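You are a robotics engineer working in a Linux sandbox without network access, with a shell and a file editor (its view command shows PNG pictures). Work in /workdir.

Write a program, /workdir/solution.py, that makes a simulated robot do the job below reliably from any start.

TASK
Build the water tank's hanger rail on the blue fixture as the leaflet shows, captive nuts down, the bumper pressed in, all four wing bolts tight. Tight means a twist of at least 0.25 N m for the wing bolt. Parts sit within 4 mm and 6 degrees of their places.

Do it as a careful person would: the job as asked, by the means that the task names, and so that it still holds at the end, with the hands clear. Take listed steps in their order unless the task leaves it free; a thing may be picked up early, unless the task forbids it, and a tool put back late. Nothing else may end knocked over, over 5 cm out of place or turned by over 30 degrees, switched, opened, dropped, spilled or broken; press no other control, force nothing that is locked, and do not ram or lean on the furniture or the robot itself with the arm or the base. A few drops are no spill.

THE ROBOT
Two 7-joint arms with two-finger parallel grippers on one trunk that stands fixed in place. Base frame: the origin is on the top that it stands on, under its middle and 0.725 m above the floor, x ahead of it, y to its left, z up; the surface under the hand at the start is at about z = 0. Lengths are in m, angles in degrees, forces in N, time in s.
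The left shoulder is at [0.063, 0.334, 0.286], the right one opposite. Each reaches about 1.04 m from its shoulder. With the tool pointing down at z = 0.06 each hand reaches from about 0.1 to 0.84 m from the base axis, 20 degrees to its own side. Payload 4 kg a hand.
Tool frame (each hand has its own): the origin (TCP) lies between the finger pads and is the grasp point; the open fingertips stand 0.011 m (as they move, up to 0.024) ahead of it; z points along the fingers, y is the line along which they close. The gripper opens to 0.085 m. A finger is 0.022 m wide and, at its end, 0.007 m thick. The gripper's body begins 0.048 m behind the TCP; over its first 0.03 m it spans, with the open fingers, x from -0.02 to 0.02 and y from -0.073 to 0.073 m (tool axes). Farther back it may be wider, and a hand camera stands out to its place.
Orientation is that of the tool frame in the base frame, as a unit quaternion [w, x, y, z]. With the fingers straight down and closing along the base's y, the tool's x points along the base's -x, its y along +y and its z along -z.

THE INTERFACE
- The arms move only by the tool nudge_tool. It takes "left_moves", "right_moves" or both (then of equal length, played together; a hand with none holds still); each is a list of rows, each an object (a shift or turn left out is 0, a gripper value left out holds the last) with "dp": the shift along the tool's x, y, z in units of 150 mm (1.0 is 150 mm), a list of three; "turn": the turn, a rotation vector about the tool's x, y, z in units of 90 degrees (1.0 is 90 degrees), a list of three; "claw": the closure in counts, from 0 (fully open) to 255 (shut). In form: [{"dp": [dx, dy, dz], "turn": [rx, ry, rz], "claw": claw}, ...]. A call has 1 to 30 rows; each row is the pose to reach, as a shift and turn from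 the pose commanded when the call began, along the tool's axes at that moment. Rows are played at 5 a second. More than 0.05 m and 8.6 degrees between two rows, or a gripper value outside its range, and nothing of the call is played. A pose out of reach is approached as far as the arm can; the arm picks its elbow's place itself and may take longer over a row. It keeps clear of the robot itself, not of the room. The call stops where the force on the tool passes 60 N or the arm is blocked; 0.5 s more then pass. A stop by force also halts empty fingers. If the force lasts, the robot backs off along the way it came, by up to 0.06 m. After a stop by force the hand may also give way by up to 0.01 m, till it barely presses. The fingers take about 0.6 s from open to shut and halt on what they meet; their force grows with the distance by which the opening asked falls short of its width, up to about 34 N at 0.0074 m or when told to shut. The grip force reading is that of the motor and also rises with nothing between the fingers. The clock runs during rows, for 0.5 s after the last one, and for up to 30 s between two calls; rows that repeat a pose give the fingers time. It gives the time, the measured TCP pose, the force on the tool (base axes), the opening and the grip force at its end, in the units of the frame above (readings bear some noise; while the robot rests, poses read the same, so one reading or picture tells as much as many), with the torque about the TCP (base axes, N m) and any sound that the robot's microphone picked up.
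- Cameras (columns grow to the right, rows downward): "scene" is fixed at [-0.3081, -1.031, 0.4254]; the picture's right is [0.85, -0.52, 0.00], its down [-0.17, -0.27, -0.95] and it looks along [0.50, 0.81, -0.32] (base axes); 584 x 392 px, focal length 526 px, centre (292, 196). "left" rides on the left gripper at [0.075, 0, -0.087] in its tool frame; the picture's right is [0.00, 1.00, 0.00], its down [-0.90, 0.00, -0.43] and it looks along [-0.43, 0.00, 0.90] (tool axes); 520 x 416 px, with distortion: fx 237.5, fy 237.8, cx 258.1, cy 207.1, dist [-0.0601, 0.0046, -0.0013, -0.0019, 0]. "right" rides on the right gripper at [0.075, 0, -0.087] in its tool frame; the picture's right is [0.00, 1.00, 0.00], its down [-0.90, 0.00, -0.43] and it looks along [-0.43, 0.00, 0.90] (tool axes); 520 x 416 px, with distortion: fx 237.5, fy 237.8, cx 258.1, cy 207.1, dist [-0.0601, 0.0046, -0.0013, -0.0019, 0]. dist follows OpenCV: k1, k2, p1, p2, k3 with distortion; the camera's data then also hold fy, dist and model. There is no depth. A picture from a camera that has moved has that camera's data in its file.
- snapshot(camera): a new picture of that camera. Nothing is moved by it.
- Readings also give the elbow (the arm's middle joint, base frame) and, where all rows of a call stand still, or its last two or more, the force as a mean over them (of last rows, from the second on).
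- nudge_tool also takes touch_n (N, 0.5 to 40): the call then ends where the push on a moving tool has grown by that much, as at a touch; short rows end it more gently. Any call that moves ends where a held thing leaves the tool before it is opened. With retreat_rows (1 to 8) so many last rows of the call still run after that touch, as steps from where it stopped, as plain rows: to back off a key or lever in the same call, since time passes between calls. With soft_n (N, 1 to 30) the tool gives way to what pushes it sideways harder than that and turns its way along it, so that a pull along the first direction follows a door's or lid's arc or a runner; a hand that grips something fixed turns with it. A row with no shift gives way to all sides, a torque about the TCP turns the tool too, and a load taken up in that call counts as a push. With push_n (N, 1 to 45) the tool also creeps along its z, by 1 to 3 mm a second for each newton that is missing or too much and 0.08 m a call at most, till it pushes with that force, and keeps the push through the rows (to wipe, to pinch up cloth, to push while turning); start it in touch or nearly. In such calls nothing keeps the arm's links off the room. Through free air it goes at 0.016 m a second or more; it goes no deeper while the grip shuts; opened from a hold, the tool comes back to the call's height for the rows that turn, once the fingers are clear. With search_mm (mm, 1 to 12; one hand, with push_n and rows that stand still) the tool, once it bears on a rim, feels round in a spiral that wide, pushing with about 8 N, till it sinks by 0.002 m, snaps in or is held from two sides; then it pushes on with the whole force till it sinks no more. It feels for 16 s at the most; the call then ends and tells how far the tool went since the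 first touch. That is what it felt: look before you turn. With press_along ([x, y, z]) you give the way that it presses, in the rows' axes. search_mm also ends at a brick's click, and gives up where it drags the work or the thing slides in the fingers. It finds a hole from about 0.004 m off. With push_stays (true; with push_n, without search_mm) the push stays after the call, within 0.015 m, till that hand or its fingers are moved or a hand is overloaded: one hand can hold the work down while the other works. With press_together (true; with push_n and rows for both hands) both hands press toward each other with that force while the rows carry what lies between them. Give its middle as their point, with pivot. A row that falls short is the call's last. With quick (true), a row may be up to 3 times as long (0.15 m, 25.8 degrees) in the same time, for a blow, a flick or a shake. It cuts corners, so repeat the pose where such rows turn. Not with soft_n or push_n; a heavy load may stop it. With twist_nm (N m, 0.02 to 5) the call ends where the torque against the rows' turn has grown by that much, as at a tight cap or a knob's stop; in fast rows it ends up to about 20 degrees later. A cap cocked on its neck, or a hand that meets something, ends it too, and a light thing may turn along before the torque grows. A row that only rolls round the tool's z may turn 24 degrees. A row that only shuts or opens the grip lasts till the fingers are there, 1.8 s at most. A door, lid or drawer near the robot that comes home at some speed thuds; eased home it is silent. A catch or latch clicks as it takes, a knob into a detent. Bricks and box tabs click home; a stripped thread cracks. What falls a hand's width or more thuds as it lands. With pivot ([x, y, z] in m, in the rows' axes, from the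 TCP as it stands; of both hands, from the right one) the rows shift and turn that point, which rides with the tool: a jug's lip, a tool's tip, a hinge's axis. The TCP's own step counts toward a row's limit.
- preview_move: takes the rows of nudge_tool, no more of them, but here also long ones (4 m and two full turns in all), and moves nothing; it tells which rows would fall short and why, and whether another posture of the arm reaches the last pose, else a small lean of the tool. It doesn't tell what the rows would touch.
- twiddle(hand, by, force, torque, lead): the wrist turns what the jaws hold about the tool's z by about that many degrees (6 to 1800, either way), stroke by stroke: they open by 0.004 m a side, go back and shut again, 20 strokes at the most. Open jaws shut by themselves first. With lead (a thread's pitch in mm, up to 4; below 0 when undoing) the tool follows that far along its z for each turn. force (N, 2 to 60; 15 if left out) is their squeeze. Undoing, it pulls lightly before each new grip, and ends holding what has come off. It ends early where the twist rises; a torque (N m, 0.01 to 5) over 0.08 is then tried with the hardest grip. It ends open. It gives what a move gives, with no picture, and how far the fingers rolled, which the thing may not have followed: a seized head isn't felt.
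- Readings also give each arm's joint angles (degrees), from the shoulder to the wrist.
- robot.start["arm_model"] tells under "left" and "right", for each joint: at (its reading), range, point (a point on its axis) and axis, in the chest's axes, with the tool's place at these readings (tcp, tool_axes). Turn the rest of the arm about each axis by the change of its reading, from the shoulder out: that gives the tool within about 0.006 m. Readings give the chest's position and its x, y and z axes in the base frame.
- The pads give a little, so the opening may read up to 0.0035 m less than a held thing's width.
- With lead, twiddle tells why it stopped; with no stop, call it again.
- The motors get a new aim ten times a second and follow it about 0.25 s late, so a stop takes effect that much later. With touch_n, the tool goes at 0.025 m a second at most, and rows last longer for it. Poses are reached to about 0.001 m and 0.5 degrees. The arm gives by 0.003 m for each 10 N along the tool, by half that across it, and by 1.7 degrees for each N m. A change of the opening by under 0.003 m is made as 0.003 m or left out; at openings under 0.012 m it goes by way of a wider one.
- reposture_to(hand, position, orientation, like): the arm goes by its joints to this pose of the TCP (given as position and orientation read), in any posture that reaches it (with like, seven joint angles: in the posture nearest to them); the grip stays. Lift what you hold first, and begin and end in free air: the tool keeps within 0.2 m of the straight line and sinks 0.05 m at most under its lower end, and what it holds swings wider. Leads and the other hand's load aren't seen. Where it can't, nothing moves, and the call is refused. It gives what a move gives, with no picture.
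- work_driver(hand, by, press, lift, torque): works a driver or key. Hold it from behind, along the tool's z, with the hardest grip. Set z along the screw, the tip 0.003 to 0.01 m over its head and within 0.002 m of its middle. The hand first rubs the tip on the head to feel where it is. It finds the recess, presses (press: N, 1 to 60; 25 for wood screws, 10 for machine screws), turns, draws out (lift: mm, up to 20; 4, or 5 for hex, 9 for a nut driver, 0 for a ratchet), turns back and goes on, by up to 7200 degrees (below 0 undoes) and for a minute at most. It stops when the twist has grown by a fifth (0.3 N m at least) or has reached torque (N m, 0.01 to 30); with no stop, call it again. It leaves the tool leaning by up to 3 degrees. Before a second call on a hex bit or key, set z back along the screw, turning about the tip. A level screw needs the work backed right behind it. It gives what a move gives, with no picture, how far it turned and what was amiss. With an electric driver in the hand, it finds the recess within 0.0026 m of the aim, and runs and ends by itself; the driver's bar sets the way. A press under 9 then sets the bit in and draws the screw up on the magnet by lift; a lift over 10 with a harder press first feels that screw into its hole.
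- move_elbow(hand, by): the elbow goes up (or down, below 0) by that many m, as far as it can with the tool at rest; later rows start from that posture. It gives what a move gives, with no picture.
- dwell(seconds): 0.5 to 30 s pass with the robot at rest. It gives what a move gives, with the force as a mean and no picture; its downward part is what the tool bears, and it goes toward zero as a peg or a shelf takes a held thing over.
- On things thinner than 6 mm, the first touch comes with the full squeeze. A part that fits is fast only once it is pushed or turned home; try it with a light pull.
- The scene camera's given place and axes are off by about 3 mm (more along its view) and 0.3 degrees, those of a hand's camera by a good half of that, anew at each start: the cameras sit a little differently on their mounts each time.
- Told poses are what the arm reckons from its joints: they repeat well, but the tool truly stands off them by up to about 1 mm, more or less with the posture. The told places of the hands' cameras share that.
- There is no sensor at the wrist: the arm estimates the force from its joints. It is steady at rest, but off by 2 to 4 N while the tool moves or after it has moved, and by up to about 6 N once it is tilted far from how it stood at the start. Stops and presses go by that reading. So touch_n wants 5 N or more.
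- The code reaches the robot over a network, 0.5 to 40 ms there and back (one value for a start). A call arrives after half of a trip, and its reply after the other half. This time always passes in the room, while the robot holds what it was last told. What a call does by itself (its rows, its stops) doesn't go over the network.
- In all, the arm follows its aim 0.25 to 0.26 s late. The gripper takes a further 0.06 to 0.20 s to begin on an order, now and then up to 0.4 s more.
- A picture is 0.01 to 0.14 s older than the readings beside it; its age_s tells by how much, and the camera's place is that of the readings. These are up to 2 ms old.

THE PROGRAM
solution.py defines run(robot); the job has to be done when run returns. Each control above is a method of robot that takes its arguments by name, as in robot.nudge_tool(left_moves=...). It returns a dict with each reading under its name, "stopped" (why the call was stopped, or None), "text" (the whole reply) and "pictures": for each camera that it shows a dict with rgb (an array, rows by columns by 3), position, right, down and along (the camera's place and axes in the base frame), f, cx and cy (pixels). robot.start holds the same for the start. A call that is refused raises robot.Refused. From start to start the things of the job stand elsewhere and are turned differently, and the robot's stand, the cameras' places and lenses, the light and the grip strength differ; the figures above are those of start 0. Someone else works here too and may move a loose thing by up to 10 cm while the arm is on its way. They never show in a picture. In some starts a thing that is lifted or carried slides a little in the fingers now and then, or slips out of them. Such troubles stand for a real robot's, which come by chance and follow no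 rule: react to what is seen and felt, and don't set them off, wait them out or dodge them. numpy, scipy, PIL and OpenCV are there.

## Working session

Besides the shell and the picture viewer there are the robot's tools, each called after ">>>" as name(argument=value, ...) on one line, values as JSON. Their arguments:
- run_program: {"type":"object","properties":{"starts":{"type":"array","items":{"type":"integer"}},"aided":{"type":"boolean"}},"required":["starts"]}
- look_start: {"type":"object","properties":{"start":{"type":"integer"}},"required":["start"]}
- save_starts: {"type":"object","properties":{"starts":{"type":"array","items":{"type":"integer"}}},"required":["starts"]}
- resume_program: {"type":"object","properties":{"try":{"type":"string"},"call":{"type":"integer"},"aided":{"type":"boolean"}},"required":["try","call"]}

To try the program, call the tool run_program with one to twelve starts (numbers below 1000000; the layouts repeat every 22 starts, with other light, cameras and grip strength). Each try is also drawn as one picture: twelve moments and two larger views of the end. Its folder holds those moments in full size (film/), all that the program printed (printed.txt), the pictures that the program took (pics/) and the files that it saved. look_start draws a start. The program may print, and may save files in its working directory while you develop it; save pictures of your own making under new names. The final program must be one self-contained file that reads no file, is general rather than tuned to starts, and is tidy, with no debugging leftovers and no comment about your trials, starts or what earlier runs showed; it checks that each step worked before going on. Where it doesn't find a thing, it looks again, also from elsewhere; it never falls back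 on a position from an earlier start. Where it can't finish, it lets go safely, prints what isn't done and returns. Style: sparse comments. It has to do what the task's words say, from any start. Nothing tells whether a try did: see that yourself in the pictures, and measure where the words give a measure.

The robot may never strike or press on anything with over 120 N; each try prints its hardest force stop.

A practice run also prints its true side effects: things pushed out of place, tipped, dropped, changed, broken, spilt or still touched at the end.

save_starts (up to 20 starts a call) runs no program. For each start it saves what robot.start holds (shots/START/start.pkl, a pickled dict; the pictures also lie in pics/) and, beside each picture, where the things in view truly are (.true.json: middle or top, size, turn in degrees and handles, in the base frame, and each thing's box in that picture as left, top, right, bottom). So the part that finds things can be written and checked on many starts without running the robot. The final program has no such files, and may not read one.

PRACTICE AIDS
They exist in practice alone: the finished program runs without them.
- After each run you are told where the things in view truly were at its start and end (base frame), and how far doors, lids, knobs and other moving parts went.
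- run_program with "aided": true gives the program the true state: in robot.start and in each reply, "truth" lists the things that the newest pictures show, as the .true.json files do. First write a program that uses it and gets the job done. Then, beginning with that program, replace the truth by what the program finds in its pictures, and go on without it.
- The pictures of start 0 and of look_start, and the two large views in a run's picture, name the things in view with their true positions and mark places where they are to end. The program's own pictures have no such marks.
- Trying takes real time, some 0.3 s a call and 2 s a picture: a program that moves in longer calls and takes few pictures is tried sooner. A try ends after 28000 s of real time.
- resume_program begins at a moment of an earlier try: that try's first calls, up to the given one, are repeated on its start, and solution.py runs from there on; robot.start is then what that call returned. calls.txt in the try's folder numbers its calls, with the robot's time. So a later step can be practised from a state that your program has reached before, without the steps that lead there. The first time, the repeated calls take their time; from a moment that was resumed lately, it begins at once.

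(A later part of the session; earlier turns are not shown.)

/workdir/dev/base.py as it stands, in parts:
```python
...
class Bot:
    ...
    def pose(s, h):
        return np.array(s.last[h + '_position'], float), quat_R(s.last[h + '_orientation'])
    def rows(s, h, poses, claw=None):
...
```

>>> run_program(starts=[1], aided=true)

```text
start 1: the program ran to its end; ended at 30 s after 36 calls; force stops 0; side effects: none; picture: runs/005_start1/film.png
truly, at the start (base frame, m): welded anchor plate middle [0.157, 0.634, 0.021], turned -116.0 degrees; welded anchor plate middle [0.118, 0.553, 0.021], turned -116.0 degrees; welded anchor plate middle [0.229, 0.598, 0.021], turned -116.0 degrees; channel rail middle [0.355, 0.246, 0.009], turned -88.0 degrees; rubber pad middle [0.321, 0.529, 0.004], turned -102.0 degrees; strap bracket middle [0.328, -0.036, 0.017], turned -97.0 degrees; rubber pad middle [0.42, 0.565, 0.004], turned -85.0 degrees; strap bracket middle [0.427, -0.111, 0.017], turned -108.0 degrees; flanged bush middle [0.178, -0.042, 0.03], turned -108.0 degrees; flanged bush middle [0.161, -0.094, 0.03], turned -108.0 degrees; flanged bush middle [0.144, -0.145, 0.03], turned -108.0 degrees; flanged bush middle [0.127, -0.196, 0.03], turned -108.0 degrees; wing bolt middle [0.236, -0.062, 0.036], turned -108.0 degrees; wing bolt middle [0.22, -0.113, 0.036], turned -108.0 degrees; wing bolt middle [0.203, -0.164, 0.036], turned -108.0 degrees; wing bolt middle [0.186, -0.216, 0.036], turned -108.0 degrees
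truly, at the end (base frame, m): welded anchor plate middle [0.157, 0.634, 0.021], turned -116.0 degrees; welded anchor plate middle [0.118, 0.553, 0.021], turned -116.0 degrees; welded anchor plate middle [0.229, 0.598, 0.021], turned -116.0 degrees; welded anchor plate middle [0.189, 0.518, 0.021], turned -116.0 degrees; channel rail middle [0.355, 0.246, 0.009], turned -88.0 degrees; rubber pad middle [0.321, 0.529, 0.004], turned -102.0 degrees; strap bracket middle [0.328, -0.036, 0.017], turned -97.0 degrees; rubber pad middle [0.42, 0.565, 0.004], turned -85.0 degrees; strap bracket middle [0.427, -0.111, 0.017], turned -108.0 degrees; flanged bush middle [0.173, -0.042, 0.03], turned -108.0 degrees; flanged bush middle [0.157, -0.093, 0.03], turned -108.0 degrees; flanged bush middle [0.142, -0.145, 0.03], turned -108.0 degrees; flanged bush middle [0.126, -0.196, 0.03], turned -107.0 degrees; wing bolt middle [0.233, -0.06, 0.036], turned -107.0 degrees; wing bolt middle [0.215, -0.113, 0.036], turned -61.0 degrees; wing bolt middle [0.201, -0.163, 0.036], turned -107.0 degrees
tray_hi [0.281 0.62  0.249] [0.2805, 0.6202, 0.249] [-8.4, 29.3, 47.9, 93.1, -1.1, 81.2, -124.4] None
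tray [0.197 0.636 0.079] [0.1961, 0.6357, 0.0792] [-25.8, 46.4, 47.5, 106.7, -19.2, 61.1, -128.8] None
tray [0.151 0.689 0.059] [0.1546, 0.6861, 0.0602] [-44.8, 54.3, 50.0, 96.3, -32.0, 73.8, -143.3] None
pad [0.361 0.53  0.079] [0.3613, 0.5299, 0.0795] [0.0, 46.0, 39.5, 100.8, -14.6, 63.3, -135.9] None
pad [0.361 0.53  0.039] [0.3608, 0.5298, 0.0389] [-1.3, 50.5, 37.7, 101.6, -17.3, 58.6, -135.1] None
away [0.331 0.62  0.249] [0.3309, 0.6196, 0.25] [-7.9, 34.3, 47.2, 84.9, -5.0, 86.1, -126.0] None
all [0.331 0.22  0.269] [0.3316, 0.2198, 0.2697] [52.9, 65.0, -10.8, 9.7, -12.9, 118.8, 116.3] None
fix [0.281 0.24  0.129] [0.2815, 0.2402, 0.1303] [55.3, 61.4, -9.1, 43.5, -13.6, 88.4, 121.4] None
fix [0.251 0.16  0.099] [0.251, 0.1597, 0.0998] [51.6, 51.0, -9.7, 73.0, -14.5, 70.4, 127.9] None
fix [0.255 0.195 0.107] [0.2553, 0.1952, 0.1062] [60.5, 56.1, -14.2, 57.3, 5.4, 81.4, 153.6] None
fix [0.2   0.175 0.103] [0.1999, 0.1747, 0.1034] [54.8, 46.1, -34.8, 85.9, 29.5, 57.3, 172.8] None
fix [0.2   0.27  0.107] [0.2006, 0.2317, 0.1049] [62.3, 58.5, -36.2, 59.2, 31.3, 80.1, 175.7] None
fix [0.301 0.24  0.099] [0.3017, 0.2025, 0.0952] [40.7, 59.9, -30.4, 61.0, 1.7, 71.8, 121.5] None
rail [0.401 0.24  0.099] [0.4012, 0.202, 0.0948] [39.2, 69.5, -29.1, 36.7, 3.8, 88.2, 128.0] None
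rail [0.381 0.16  0.059] [0.3808, 0.1276, 0.0472] [30.9, 62.9, -28.8, 63.8, 3.4, 70.0, 132.0] None
brk [ 0.381 -0.04   0.079] [0.3808, -0.0747, 0.0465] [8.5, 51.7, -29.8, 93.6, 6.1, 58.0, 145.4] None
bump [ 0.361 -0.17   0.069] [0.3604, -0.2025, 0.0228] [-5.8, 49.5, -27.8, 106.9, 10.5, 50.6, 155.8] None
board [ 0.229 -0.099  0.109] [0.2287, -0.1361, 0.0698] [10.1, 38.7, -35.4, 121.7, 10.7, 45.5, 149.3] None
```

```bash
cd /workdir; cat > dev/mont.py <<'E'
import pickle,numpy as np,cv2,sys
def mont(L, idx, out, fx=2, cols=2, crop=None):
    ims=[]
    for i in idx:
        a=L[i][2]['rgb'][:,:,::-1]
        if crop: a=a[crop[0]:crop[1],crop[2]:crop[3]]
        a=cv2.resize(a,None,fx=fx,fy=fx,interpolation=cv2.INTER_CUBIC)
        a=np.ascontiguousarray(a); cv2.putText(a,f'{i} {L[i][0]}',(5,20),0,0.7,(0,255,0),2)
        ims.append(a)
    while len(ims)%cols: ims.append(ims[0]*0)
    cv2.imwrite(out,np.vstack([np.hstack(ims[i:i+cols]) for i in range(0,len(ims),cols)]))
if __name__=='__main__':
    L=pickle.load(open(sys.argv[1],'rb'))
    mont(L,eval(sys.argv[2]),sys.argv[3],float(sys.argv[4]),int(sys.argv[5]),eval(sys.argv[6]) if len(sys.argv)>6 else None)
E
python3 dev/mont.py runs/005_start1/log.pkl "[1,2,4,6]" /tmp/a.png 1.8 2 "(0,340,0,520)"; python3 dev/mont.py runs/005_start1/log.pkl "[8,9,10,11]" /tmp/b.png 1.8 2 "(0,340,0,520)"; python3 dev/mont.py runs/005_start1/log.pkl "[13,15,16,17]" /tmp/c.png 1.8 2 "(0,340,0,520)"
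```

```text
(no output)
```

View /tmp/a.png

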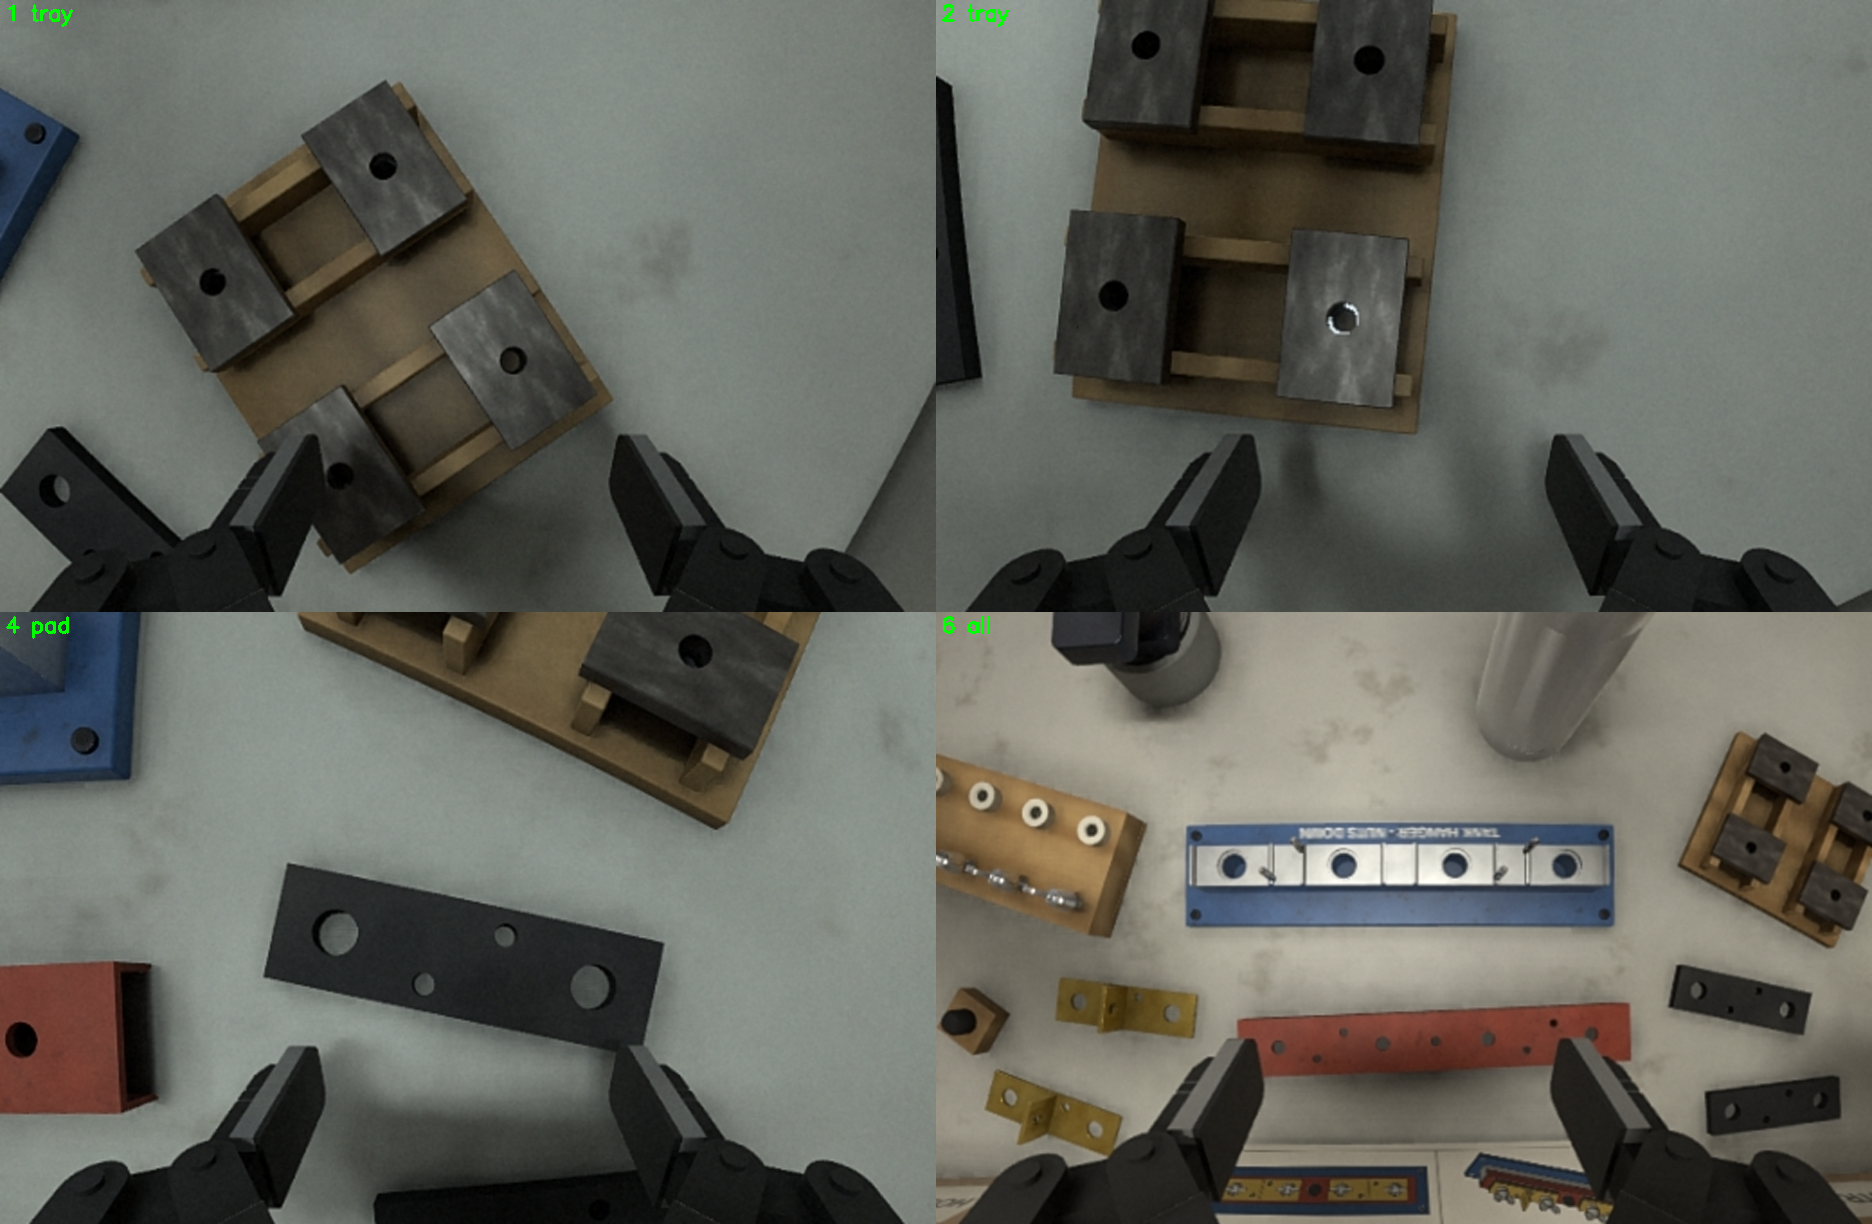

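View /tmp/b.png

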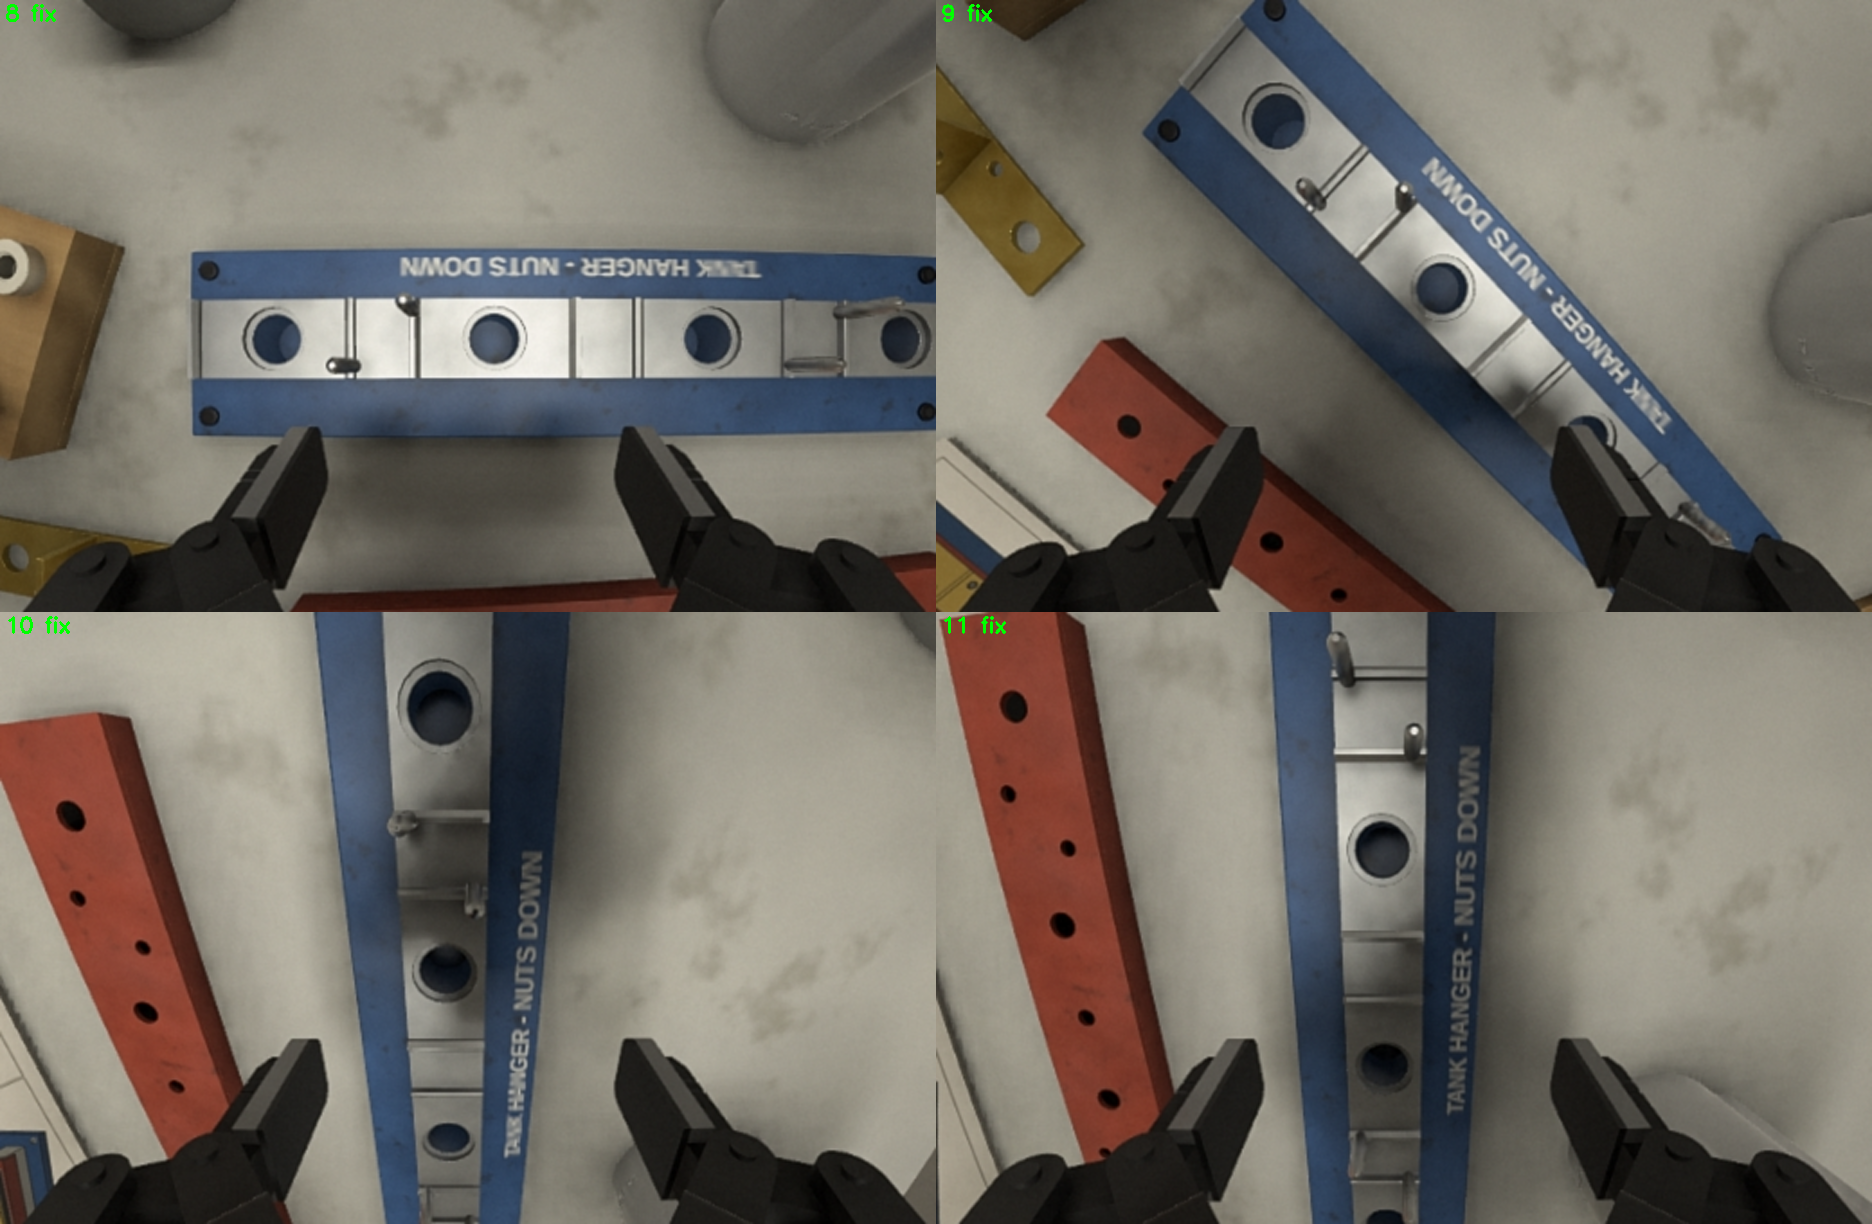

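View /tmp/c.png

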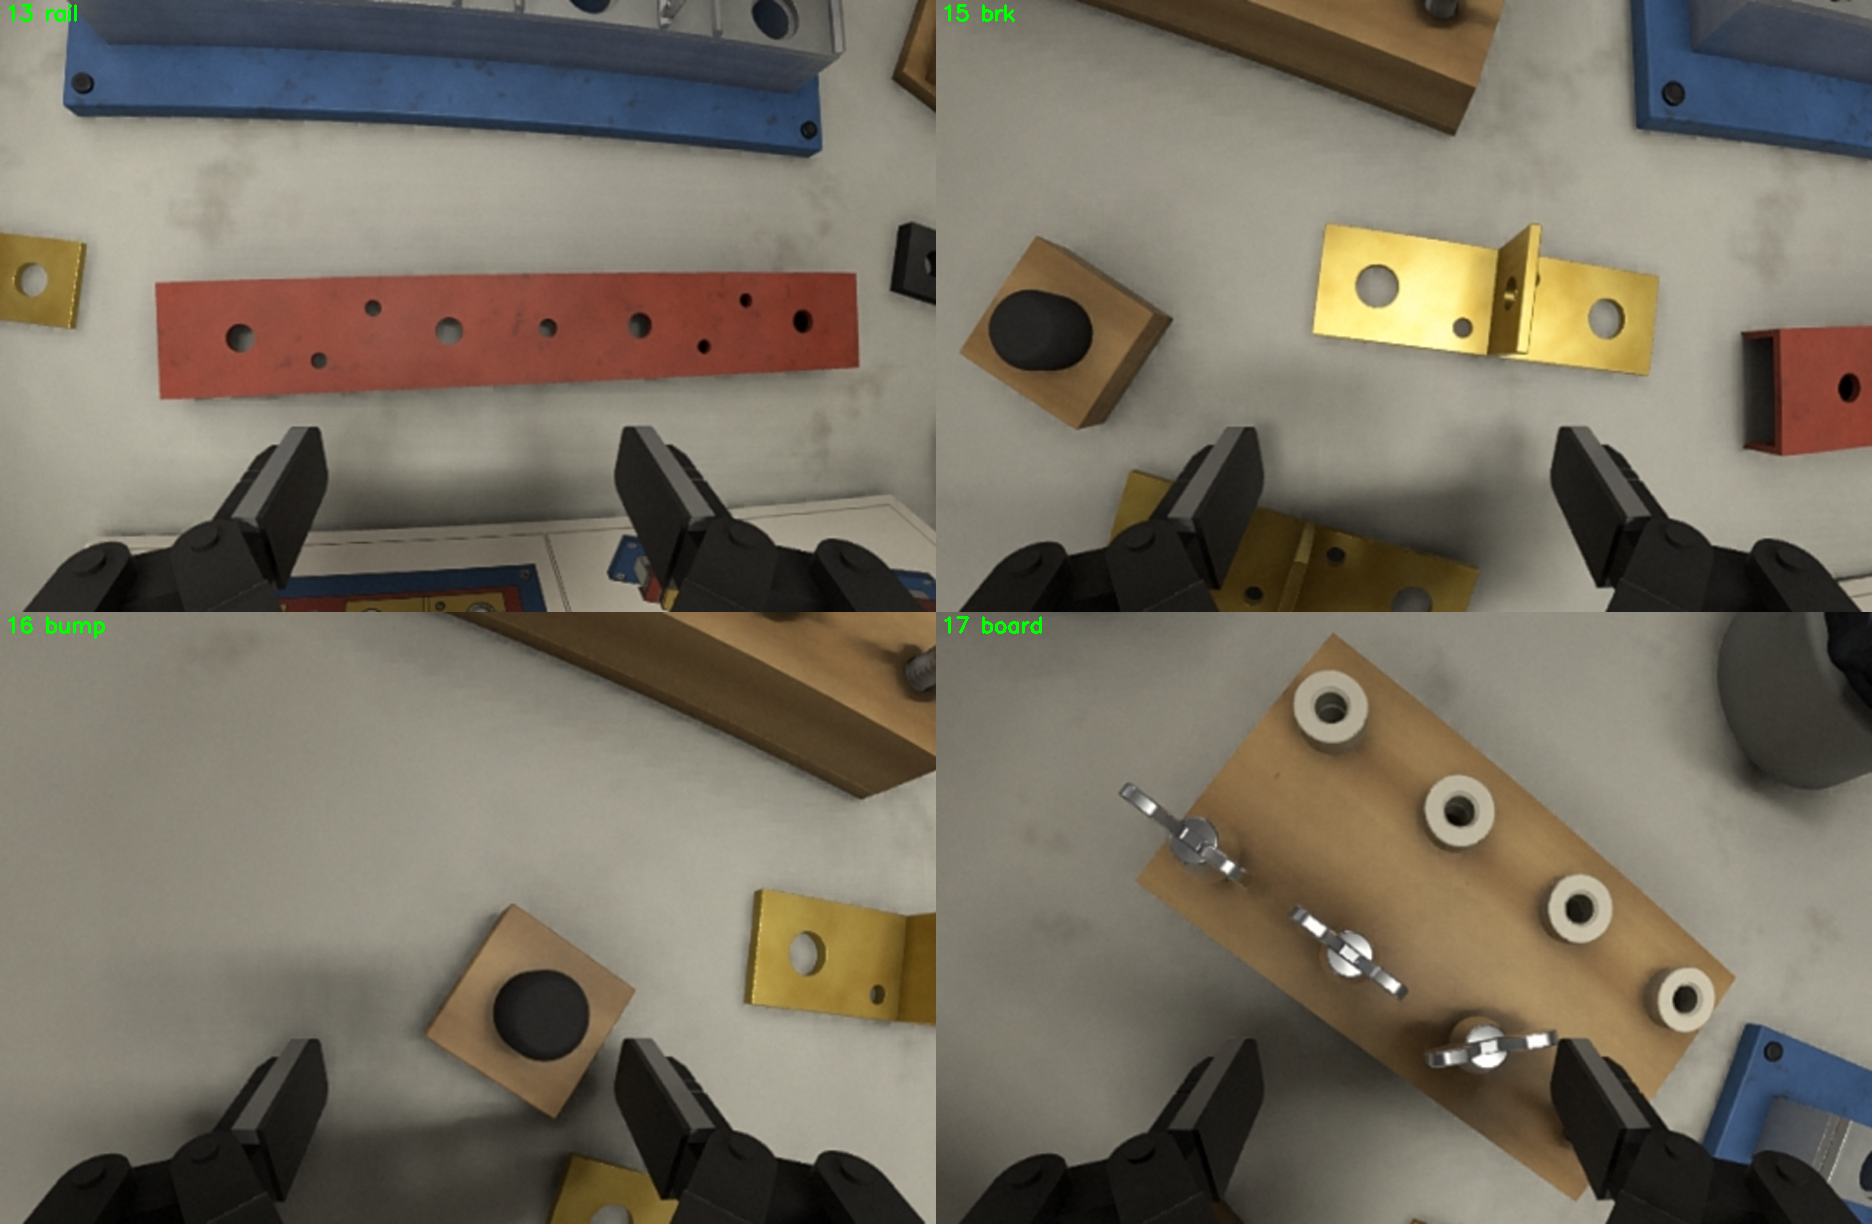

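```bash
cd /workdir; cat > dev/geo.py <<'E'
import numpy as np, cv2, pickle
from scipy.optimize import least_squares
def camR(p):
    M=np.array([p['right'],p['down'],p['along']],float)
    u,_,vt=np.linalg.svd(M); return u@vt
def proj(p,X):
    X=np.asarray(X,float); c=(X-np.array(p['position']))@camR(p).T
    x=c[...,0]/c[...,2]; y=c[...,1]/c[...,2]
    if 'dist' in p:
        k1,k2,p1,p2,k3=p['dist']; r2=x*x+y*y; k=1+k1*r2+k2*r2*r2+k3*r2**3
        x,y=x*k+2*p1*x*y+p2*(r2+2*x*x), y*k+p1*(r2+2*y*y)+2*p2*x*y
    return np.stack([p['f']*x+p['cx'],p.get('fy',p['f'])*y+p['cy']],-1)
def ray(p,uv):
    K=np.array([[p['f'],0,p['cx']],[0,p.get('fy',p['f']),p['cy']],[0,0,1]])
    n=cv2.undistortPointsIter(np.array(uv,float).reshape(-1,1,2),K,np.array(p.get('dist',[0]*5),float),None,None,(3,30,1e-9)).reshape(-1,2)
    return np.c_[n,np.ones(len(n))]@camR(p)
def onz(p,uv,z):
    d=ray(p,uv); o=np.array(p['position']); return o+d*((z-o[2])/d[:,2])[:,None]
def tri(obs):
    x0=onz(obs[0][0],obs[0][1],0.03)[0]
    r=least_squares(lambda X:np.concatenate([proj(p,X)-uv for p,uv in obs]),x0)
    return r.x,np.abs(r.fun).max()
def ortho(p,c,yaw,z,w,h,res,grid=True):
    a=np.radians(yaw); ex=np.array([np.cos(a),np.sin(a),0]); ey=np.array([-np.sin(a),np.cos(a),0])
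    u=np.arange(-w/2,w/2+1e-9,res); v=np.arange(h/2,-h/2-1e-9,-res)
    X=np.array([c[0],c[1],z])+u[None,:,None]*ex+v[:,None,None]*ey
    uv=proj(p,X).astype(np.float32)
    im=cv2.remap(p['rgb'][:,:,::-1],uv[...,0],uv[...,1],cv2.INTER_CUBIC)
    if grid:
        for k in range(-30,31):
            x=int(round((k*0.01+w/2)/res)); y=int(round((h/2-k*0.01)/res))
            if 0<=x<im.shape[1]:
                cv2.line(im,(x,0),(x,8),(0,255,0),1); cv2.putText(im,str(k*10),(x-10,20),0,0.33,(0,255,0),1)
                for j in range(-30,31):
                    yy=int(round((h/2-j*0.01)/res))
                    if 0<=yy<im.shape[0]: cv2.circle(im,(x,yy),1,(0,255,0),-1)
    return im
E
cat > /tmp/m.py <<'E'
import sys; sys.path.insert(0,'dev')
from geo import *
L=pickle.load(open('runs/005_start1/log.pkl','rb')); P=[l[2] for l in L]
def px(i,x,y):
    return (P[i],np.array([((x%936)+0.5)/1.8-0.5,((y%612)+0.5)/1.8-0.5]))
print('pocket1',tri([px(8,273,339),px(9,1275,117),px(10,439,703),px(6,1233,866)]))
print('pocket2',tri([px(8,494,339),px(9,1442,287),px(10,444,969),px(11,1382,849),px(6,1343,865)]))
print('pocket3',tri([px(8,712,339),px(10,449,1140),px(11,1384,1067),px(6,1455,865)]))
print('pocket4',tri([px(8,905,339),px(6,1566,865),px(13,775,15)]))
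print('screw1',tri([px(8,208,271),px(9,1274,9),px(6,1195,835)]))
print('screw2',tri([px(8,209,415),px(9,1168,130),px(6,1195,914),px(13,82,82),px(15,1673,93)]))
print('screw3',tri([px(8,927,412),px(6,1605,914),px(13,808,130)]))
print('pin1',tri([px(8,332,365),px(9,1303,185),px(10,398,826),px(11,1335,636)]))
print('pin2',tri([px(8,403,299),px(9,1405,189),px(10,475,912),px(11,1414,730)]))
E
python3 /tmp/m.py
```

```text
pocket1 (array([0.20708329, 0.07516751, 0.0293553 ]), np.float64(3.4909021682170476))
pocket2 (array([0.20724423, 0.16828013, 0.03216656]), np.float64(4.195149694287068))
pocket3 (array([0.20730589, 0.26152342, 0.0323077 ]), np.float64(4.1181816392312385))
pocket4 (array([0.20613832, 0.35091095, 0.03863875]), np.float64(0.8577877115754404))
screw1 (array([0.17513866, 0.04346885, 0.02315444]), np.float64(1.3001163660472201))
screw2 (array([0.24096041, 0.03615309, 0.00981714]), np.float64(1.8992379253298282))
screw3 (array([0.24085516, 0.39589636, 0.01000327]), np.float64(1.2620437875374364))
pin1 (array([0.21871696, 0.11033284, 0.06416479]), np.float64(5.222837057907384))
pin2 (array([0.19640419, 0.13505935, 0.06479884]), np.float64(5.086917795442332))
```

```bash
cd /workdir; cat > /tmp/m.py <<'E'
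import sys; sys.path.insert(0,'dev')
from geo import *
S={s:pickle.load(open(f'shots/{s}/start.pkl','rb')) for s in range(22)}
def sc(s,x,y): return (S[s]['pictures']['scene'],np.array([x,y],float))
print('pole foot',tri([sc(0,152,178),sc(1,306,280),sc(3,207,222),sc(2,360,255),sc(5,145,182)]))
print('head',tri([sc(1,240,69),sc(3,95,195)]))
print('pole top',tri([sc(1,232,150),sc(3,128,218)]))
print('mount tip',tri([sc(0,190,181),sc(1,327,256),sc(3,217,197),sc(2,372,233),sc(5,178,165)]))
print('mount back',tri([sc(0,110,188),sc(1,283,298),sc(3,197,243),sc(2,350,298),sc(5,108,192)]))
print('leaflet top L',tri([sc(0,362,85),sc(3,265,25),sc(5,337,62)]))
print('leaflet top R',tri([sc(0,509,103),sc(3,402,64),sc(5,463,112)]))
for s in (0,3,5):
    p=S[s]['pictures']['scene']
for h in ('left','right'):
    for s in (0,1,5):
        m=S[s]['arm_model'][h]; print(h,s,m['point'][0],m['axis'][0],m['point'][1], np.linalg.norm(np.subtract(m['point'][5],m['tcp'])))
E
python3 /tmp/m.py; python3 - <<'E'
import pickle,numpy as np,cv2
ims=[]
for s in (6,9,12,14,16,18):
    d=pickle.load(open(f'/workdir/shots/{s}/start.pkl','rb')); ims.append(d['pictures']['scene']['rgb'][:,:,::-1])
cv2.imwrite('/tmp/a.png',np.vstack([np.hstack(ims[:3]),np.hstack(ims[3:])]))
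E
```

```text
pole foot (array([-0.00412414,  0.00384888,  0.10509952]), np.float64(7.366516470603074))
head (array([-0.14236274, -0.02386707,  0.87717145]), np.float64(5.440446265887573))
pole top (array([-0.14830816, -0.00645814,  0.72199032]), np.float64(12.095738149302662))
mount tip (array([0.0719647 , 0.00349547, 0.10464226]), np.float64(3.0643878086569885))
mount back (array([-0.08837597, -0.00030575,  0.10748047]), np.float64(3.819983061336245))
leaflet top L (array([0.56011814, 0.02449457, 0.26233845]), np.float64(4.210433512720954))
leaflet top R (array([ 0.5698255 , -0.39039545,  0.26862837]), np.float64(5.245496156397039))
left 0 [0.06, 0.33, -0.1283] [0.0, 0.0, -1.0] [0.0633, 0.3342, 0.0] 0.3095000646203487
left 1 [0.06, 0.33, -0.1283] [0.0, 0.0, -1.0] [0.0608, 0.3353, 0.0] 0.3095010500789941
left 5 [0.06, 0.33, -0.1283] [0.0, 0.0, -1.0] [0.0639, 0.3337, 0.0] 0.3095005492725336
right 0 [0.06, -0.33, -0.1283] [0.0, 0.0, 1.0] [0.0547, -0.3307, 0.0] 0.3095003231016084
right 1 [0.06, -0.33, -0.1283] [0.0, 0.0, 1.0] [0.0636, -0.334, 0.0] 0.30950014539576554
right 5 [0.06, -0.33, -0.1283] [0.0, 0.0, 1.0] [0.0554, -0.3328, 0.0] 0.3095000646203487
```

View /tmp/a.png

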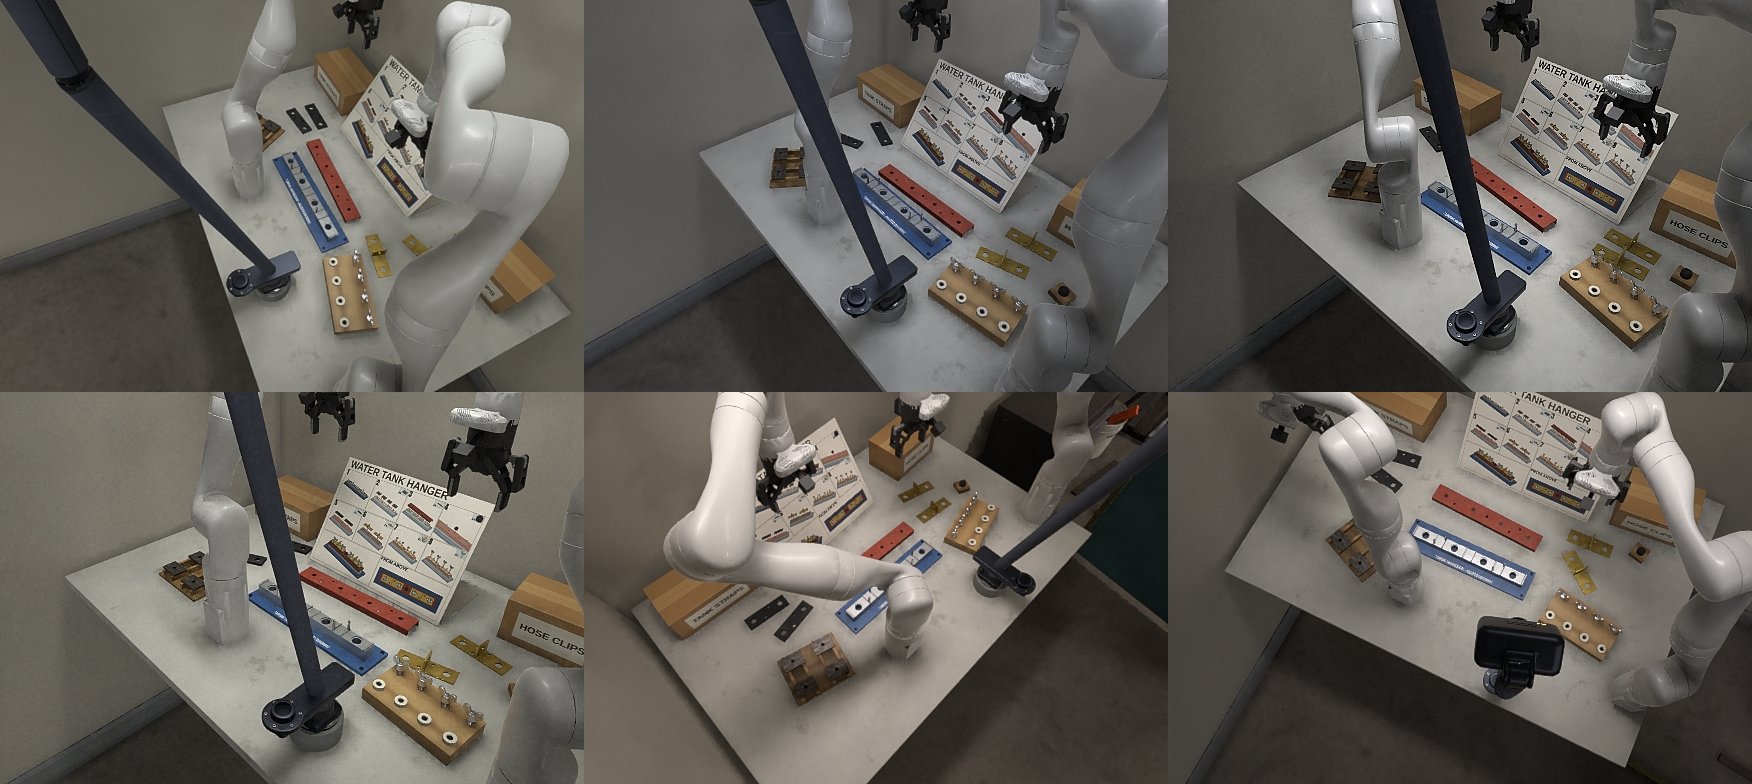

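```bash
cd /workdir; cat > dev/kin.py <<'E'
import itertools
import math

import cv2
import numpy as np
from scipy.optimize import least_squares
from scipy.spatial.transform import Rotation

HANDS = ('left', 'right')
UP = np.array([0.0, 0.0, 1.0])


# ---------------------------------------------------------------- poses

def pose(p=(0, 0, 0), R=None):
    T = np.eye(4)
    T[:3, 3] = p
    if R is not None:
        T[:3, :3] = R
    return T


def turn(axis, deg):
    return Rotation.from_euler(axis, deg, degrees=True).as_matrix()


def flat(x, y, z, yaw):
    return pose((x, y, z), turn('z', yaw))


def inv(T):
    return pose(-T[:3, :3].T @ T[:3, 3], T[:3, :3].T)


def apply(T, pts):
    return np.asarray(pts, float) @ T[:3, :3].T + T[:3, 3]


def shifted(T, d):
    return pose(T[:3, 3] + d, T[:3, :3])


def yaw_of(T):
    return math.degrees(math.atan2(T[1, 0], T[0, 0]))


def tilt_of(T):
    return math.degrees(math.acos(np.clip(T[2, 2], -1, 1)))


def rotvec(R):
    return Rotation.from_matrix(R).as_rotvec()


def twist(v):
    return pose(v[:3], Rotation.from_rotvec(v[3:]).as_matrix())


def gap(A, B):
    return (float(np.linalg.norm(A[:3, 3] - B[:3, 3])),
            math.degrees(np.linalg.norm(rotvec(A[:3, :3].T @ B[:3, :3]))))


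def between(A, B, t):
    R = A[:3, :3] @ Rotation.from_rotvec(t * rotvec(A[:3, :3].T @ B[:3, :3])).as_matrix()
    return pose(A[:3, 3] + t * (B[:3, 3] - A[:3, 3]), R)


def wrap(deg, period=360.0):
    return (deg + period / 2) % period - period / 2


def pointing_down(yaw, lean=0.0):
    """Tool axes: fingers down, the camera toward `yaw`; a lean above 0 lifts the camera's side."""
    return turn('z', yaw) @ np.diag([1.0, -1.0, -1.0]) @ turn('y', lean)


# ---------------------------------------------------------------- kinematics

class Chain:
    """One arm as a product of turns about its joint axes, for many postures at once."""

    def __init__(self, model, chest):
        self.axis = np.array(model['axis'], float) @ chest[:3, :3].T
        self.axis /= np.linalg.norm(self.axis, axis=1)[:, None]
        self.point = apply(chest, model['point'])
        u, _, vt = np.linalg.svd(np.array(model['tool_axes'], float).T)
        self.tool = chest @ pose(model['tcp'], u @ vt)
        self.limits = np.array(model['range'], float)
        frames = self.frames(-np.array([model['at']], float))[0]
        self.axis = np.einsum('jab,jb->ja', frames[:, :3, :3], self.axis)
        self.point = np.einsum('jab,jb->ja', frames[:, :3, :3], self.point) + frames[:, :3, 3]
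        self.tool = frames[6] @ self.tool
        self.shoulder = np.array([*self.point[0, :2], self.point[1, 2]])
        self.upper = self.point[3, 2] - self.point[1, 2]
        self.fore = self.point[5, 2] - self.point[3, 2]
        self.hand = self.tool[2, 3] - self.point[5, 2]

    def frames(self, q):
        a = np.radians(q)[..., None, None]
        K = np.cross(np.eye(3), self.axis[:, None])
        R = np.eye(3) + np.sin(a) * K + (1 - np.cos(a)) * (K @ K)
        F = np.zeros(q.shape + (4, 4))
        F[..., :3, :3] = R
        F[..., :3, 3] = self.point - np.einsum('njab,jb->nja', R, self.point)
        F[..., 3, 3] = 1
        for j in range(1, 7):
            F[:, j] = F[:, j - 1] @ F[:, j]
        return F

    def forward(self, q):
        """Tool poses, and the joints' points and axes."""
        F = self.frames(np.atleast_2d(np.asarray(q, float)))
        points = np.einsum('njab,jb->nja', F[..., :3, :3], self.point) + F[..., :3, 3]
        return F[:, 6] @ self.tool, points, np.einsum('njab,jb->nja', F[..., :3, :3], self.axis)

    def seeds(self, T, flip):
        """Elbow-up postures of the ideal arm; `flip` (1 or -1) is the way the wrist bends."""
        w = T[:, :3, 3] - self.hand * T[:, :3, 2] - self.shoulder
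        d = np.clip(np.linalg.norm(w, axis=1), 0.2, self.upper + self.fore - 0.003)
        bend = np.arccos((d ** 2 - self.upper ** 2 - self.fore ** 2) / (2 * self.upper * self.fore))
        lift = np.arccos((d ** 2 + self.upper ** 2 - self.fore ** 2) / (2 * self.upper * d))
        q = np.zeros((len(T), 7))
        q[:, 0] = np.arctan2(w[:, 1], w[:, 0]) * self.axis[0, 2]
        q[:, 1] = (np.arctan2(np.hypot(w[:, 0], w[:, 1]), w[:, 2]) - lift) * self.axis[1, 1]
        q[:, 3] = bend * self.axis[3, 1]
        W = self.frames(np.degrees(q))[:, 3, :3, :3].transpose(0, 2, 1) @ T[:, :3, :3] @ self.tool[:3, :3].T
        q[:, 4] = np.arctan2(flip * W[:, 1, 2], flip * W[:, 0, 2]) * self.axis[4, 2]
        q[:, 5] = flip * np.arccos(np.clip(W[:, 2, 2], -1, 1)) * self.axis[5, 1]
        q[:, 6] = np.arctan2(flip * W[:, 2, 1], -flip * W[:, 2, 0]) * self.axis[6, 2]
        return np.degrees(q)

    def solve(self, T, q, rounds=8):
        """Postures near q that reach the poses T, and which of them do."""
        q = np.array(q, float)
        for _ in range(rounds + 1):
            now, points, axes = self.forward(q)
            spin = Rotation.from_matrix(T[:, :3, :3] @ now[:, :3, :3].transpose(0, 2, 1)).as_rotvec()
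            err = np.concatenate([T[:, :3, 3] - now[:, :3, 3], 0.3 * spin], 1)
            miss = np.linalg.norm(err, axis=1)
            if miss.max() < 2e-4:
                break
            J = np.concatenate([np.cross(axes, now[:, None, :3, 3] - points), 0.3 * axes], 2)
            step = J @ np.linalg.solve(J.transpose(0, 2, 1) @ J + 1e-4 * np.eye(6), err[..., None])
            step = np.degrees(step[..., 0])
            q += step * np.minimum(1, 20 / (np.abs(step).max(1) + 1e-9))[:, None]
        return q, miss < 1e-3

    def slack(self, q):
        """Degrees to spare before a joint's stop; the stretched elbow counts as a stop."""
        room = np.minimum(q - self.limits[:, 0], self.limits[:, 1] - q)
        room[..., 3] = np.minimum(3 * (self.limits[3, 1] - q[..., 3]), q[..., 3] - 10)
        return room.min(-1)
E
cat > /tmp/m.py <<'E'
import sys,pickle,time; sys.path.insert(0,'dev')
from kin import *
np.set_printoptions(precision=4,suppress=True,linewidth=150)
S={s:pickle.load(open(f'shots/{s}/start.pkl','rb')) for s in range(22)}
for h in HANDS:
    c=Chain(S[0]['arm_model'][h],pose(S[0]['chest position']))
    print(c.axis,c.point,c.tool,c.upper,c.fore,c.hand)
    for s in (1,5,18):
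        T=c.forward(S[s][h+'_joint angles'])[0]
        print(T[0,:3,3]-S[s][h+'_position'])
        q=c.seeds(T,1); print(q, c.solve(T,q), S[s][h+'_joint angles'])
    T=np.array([pose((0.2,0,0.05),pointing_down(a,20)) for a in range(360)])
    t=time.time(); q,ok=c.solve(T,c.seeds(T,1)); print(time.time()-t,ok.mean())
print(pointing_down(180,25))
E
python3 /tmp/m.py
```

```text
[[ 0.      0.     -1.    ]
 [-0.0001  1.      0.    ]
 [ 0.      0.      1.    ]
 [-0.0001  1.     -0.    ]
 [-0.     -0.0001  1.    ]
 [-0.0001  1.     -0.    ]
 [-0.      0.      1.    ]] [[0.0599 0.33   0.1576]
 [0.0599 0.3353 0.2859]
 [0.0599 0.3417 0.4963]
 [0.0599 0.3354 0.7067]
 [0.0599 0.329  0.9151]
 [0.0599 0.3288 1.021 ]
 [0.0599 0.3286 1.1885]] [[-1.      0.0002 -0.      0.06  ]
 [-0.0002 -1.      0.      0.3286]
 [-0.      0.      1.      1.3305]
 [ 0.      0.      0.      1.    ]] 0.4207901019654053 0.31432373430356475 0.30950001958815654
[-0.0005  0.0001 -0.0003]
[[ -22.5686   16.5124    0.       91.562     0.03     71.8518 -157.4121]] (array([[ -22.7166,   16.5073,    0.045 ,   91.5736,    0.0117,   71.8498, -157.2122]]), array([ True])) [8.7, 19.1, 43.2, 92.7, -13.5, 73.5, -143.2]
[-0.0001 -0.0001  0.0005]
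[[ 44.1157  35.1992   0.      44.8298   0.1067  99.943  135.9762]] (array([[ 43.9834,  35.2028,   0.0044,  44.8289,   0.098 ,  99.9423, 136.1152]]), array([ True])) [46.4, 35.1, 6.0, 45.0, -3.4, 100.0, 138.0]
[-0.0003  0.0001  0.0002]
[[ -62.1573    5.3179    0.       93.3078    0.0062   81.3903 -117.9432]] (array([[ -62.2954,    5.3098,    0.0954,   93.3211,   -0.0052,   81.3896, -117.7047]]), array([ True])) [-53.3, 5.1, 10.1, 93.6, -0.9, 81.4, -116.6]
0.0045888423919677734 1.0
[[ 0.      0.      1.    ]
 [ 0.      1.      0.    ]
 [ 0.      0.     -1.    ]
 [ 0.0001  1.      0.    ]
 [ 0.0001  0.     -1.    ]
 [ 0.0001  1.      0.    ]
 [ 0.0002 -0.     -1.    ]] [[ 0.0599 -0.33    0.1576]
 [ 0.0599 -0.3353  0.2859]
 [ 0.0599 -0.3418  0.4963]
 [ 0.0599 -0.3353  0.7067]
 [ 0.06   -0.329   0.9152]
 [ 0.0599 -0.3288  1.021 ]
 [ 0.0599 -0.3286  1.1885]] [[-1.     -0.0001 -0.0002  0.0598]
 [ 0.0001 -1.      0.     -0.3286]
 [-0.0002  0.      1.      1.3305]
 [ 0.      0.      0.      1.    ]] 0.42083833418219746 0.31427617335578273 0.30950024371774276
[0.0003 0.0002 0.0007]
[[ 44.5178  18.2882   0.      81.287    0.0852  80.2789 135.4831]] (array([[ 44.3727,  18.2862,   0.0377,  81.2921,   0.0621,  80.2922, 135.6722]]), array([ True])) [42.1, 18.4, -3.2, 81.2, 1.1, 80.3, 134.7]
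[-0.0006 -0.0001 -0.0002]
[[ -71.9736   24.6009    0.       82.7082    0.0412   72.7037 -108.1189]] (array([[ -72.1187,   24.5898,    0.0253,   82.7276,    0.0355,   72.7072, -107.9454]]), array([ True])) [-58.8, 25.0, 20.4, 83.3, -8.8, 73.3, -100.1]
[-0.      0.0002  0.0002]
[[ 45.5371  19.3976   0.      78.7995   0.0777  81.6866 134.3558]] (array([[ 45.3923,  19.3958,   0.0344,  78.8042,   0.0551,  81.6998, 134.5407]]), array([ True])) [45.3, 19.4, -0.1, 78.8, 0.1, 81.7, 134.5]
0.0037262439727783203 1.0
[[-0.9063  0.     -0.4226]
 [ 0.      1.      0.    ]
 [ 0.4226  0.     -0.9063]]
```

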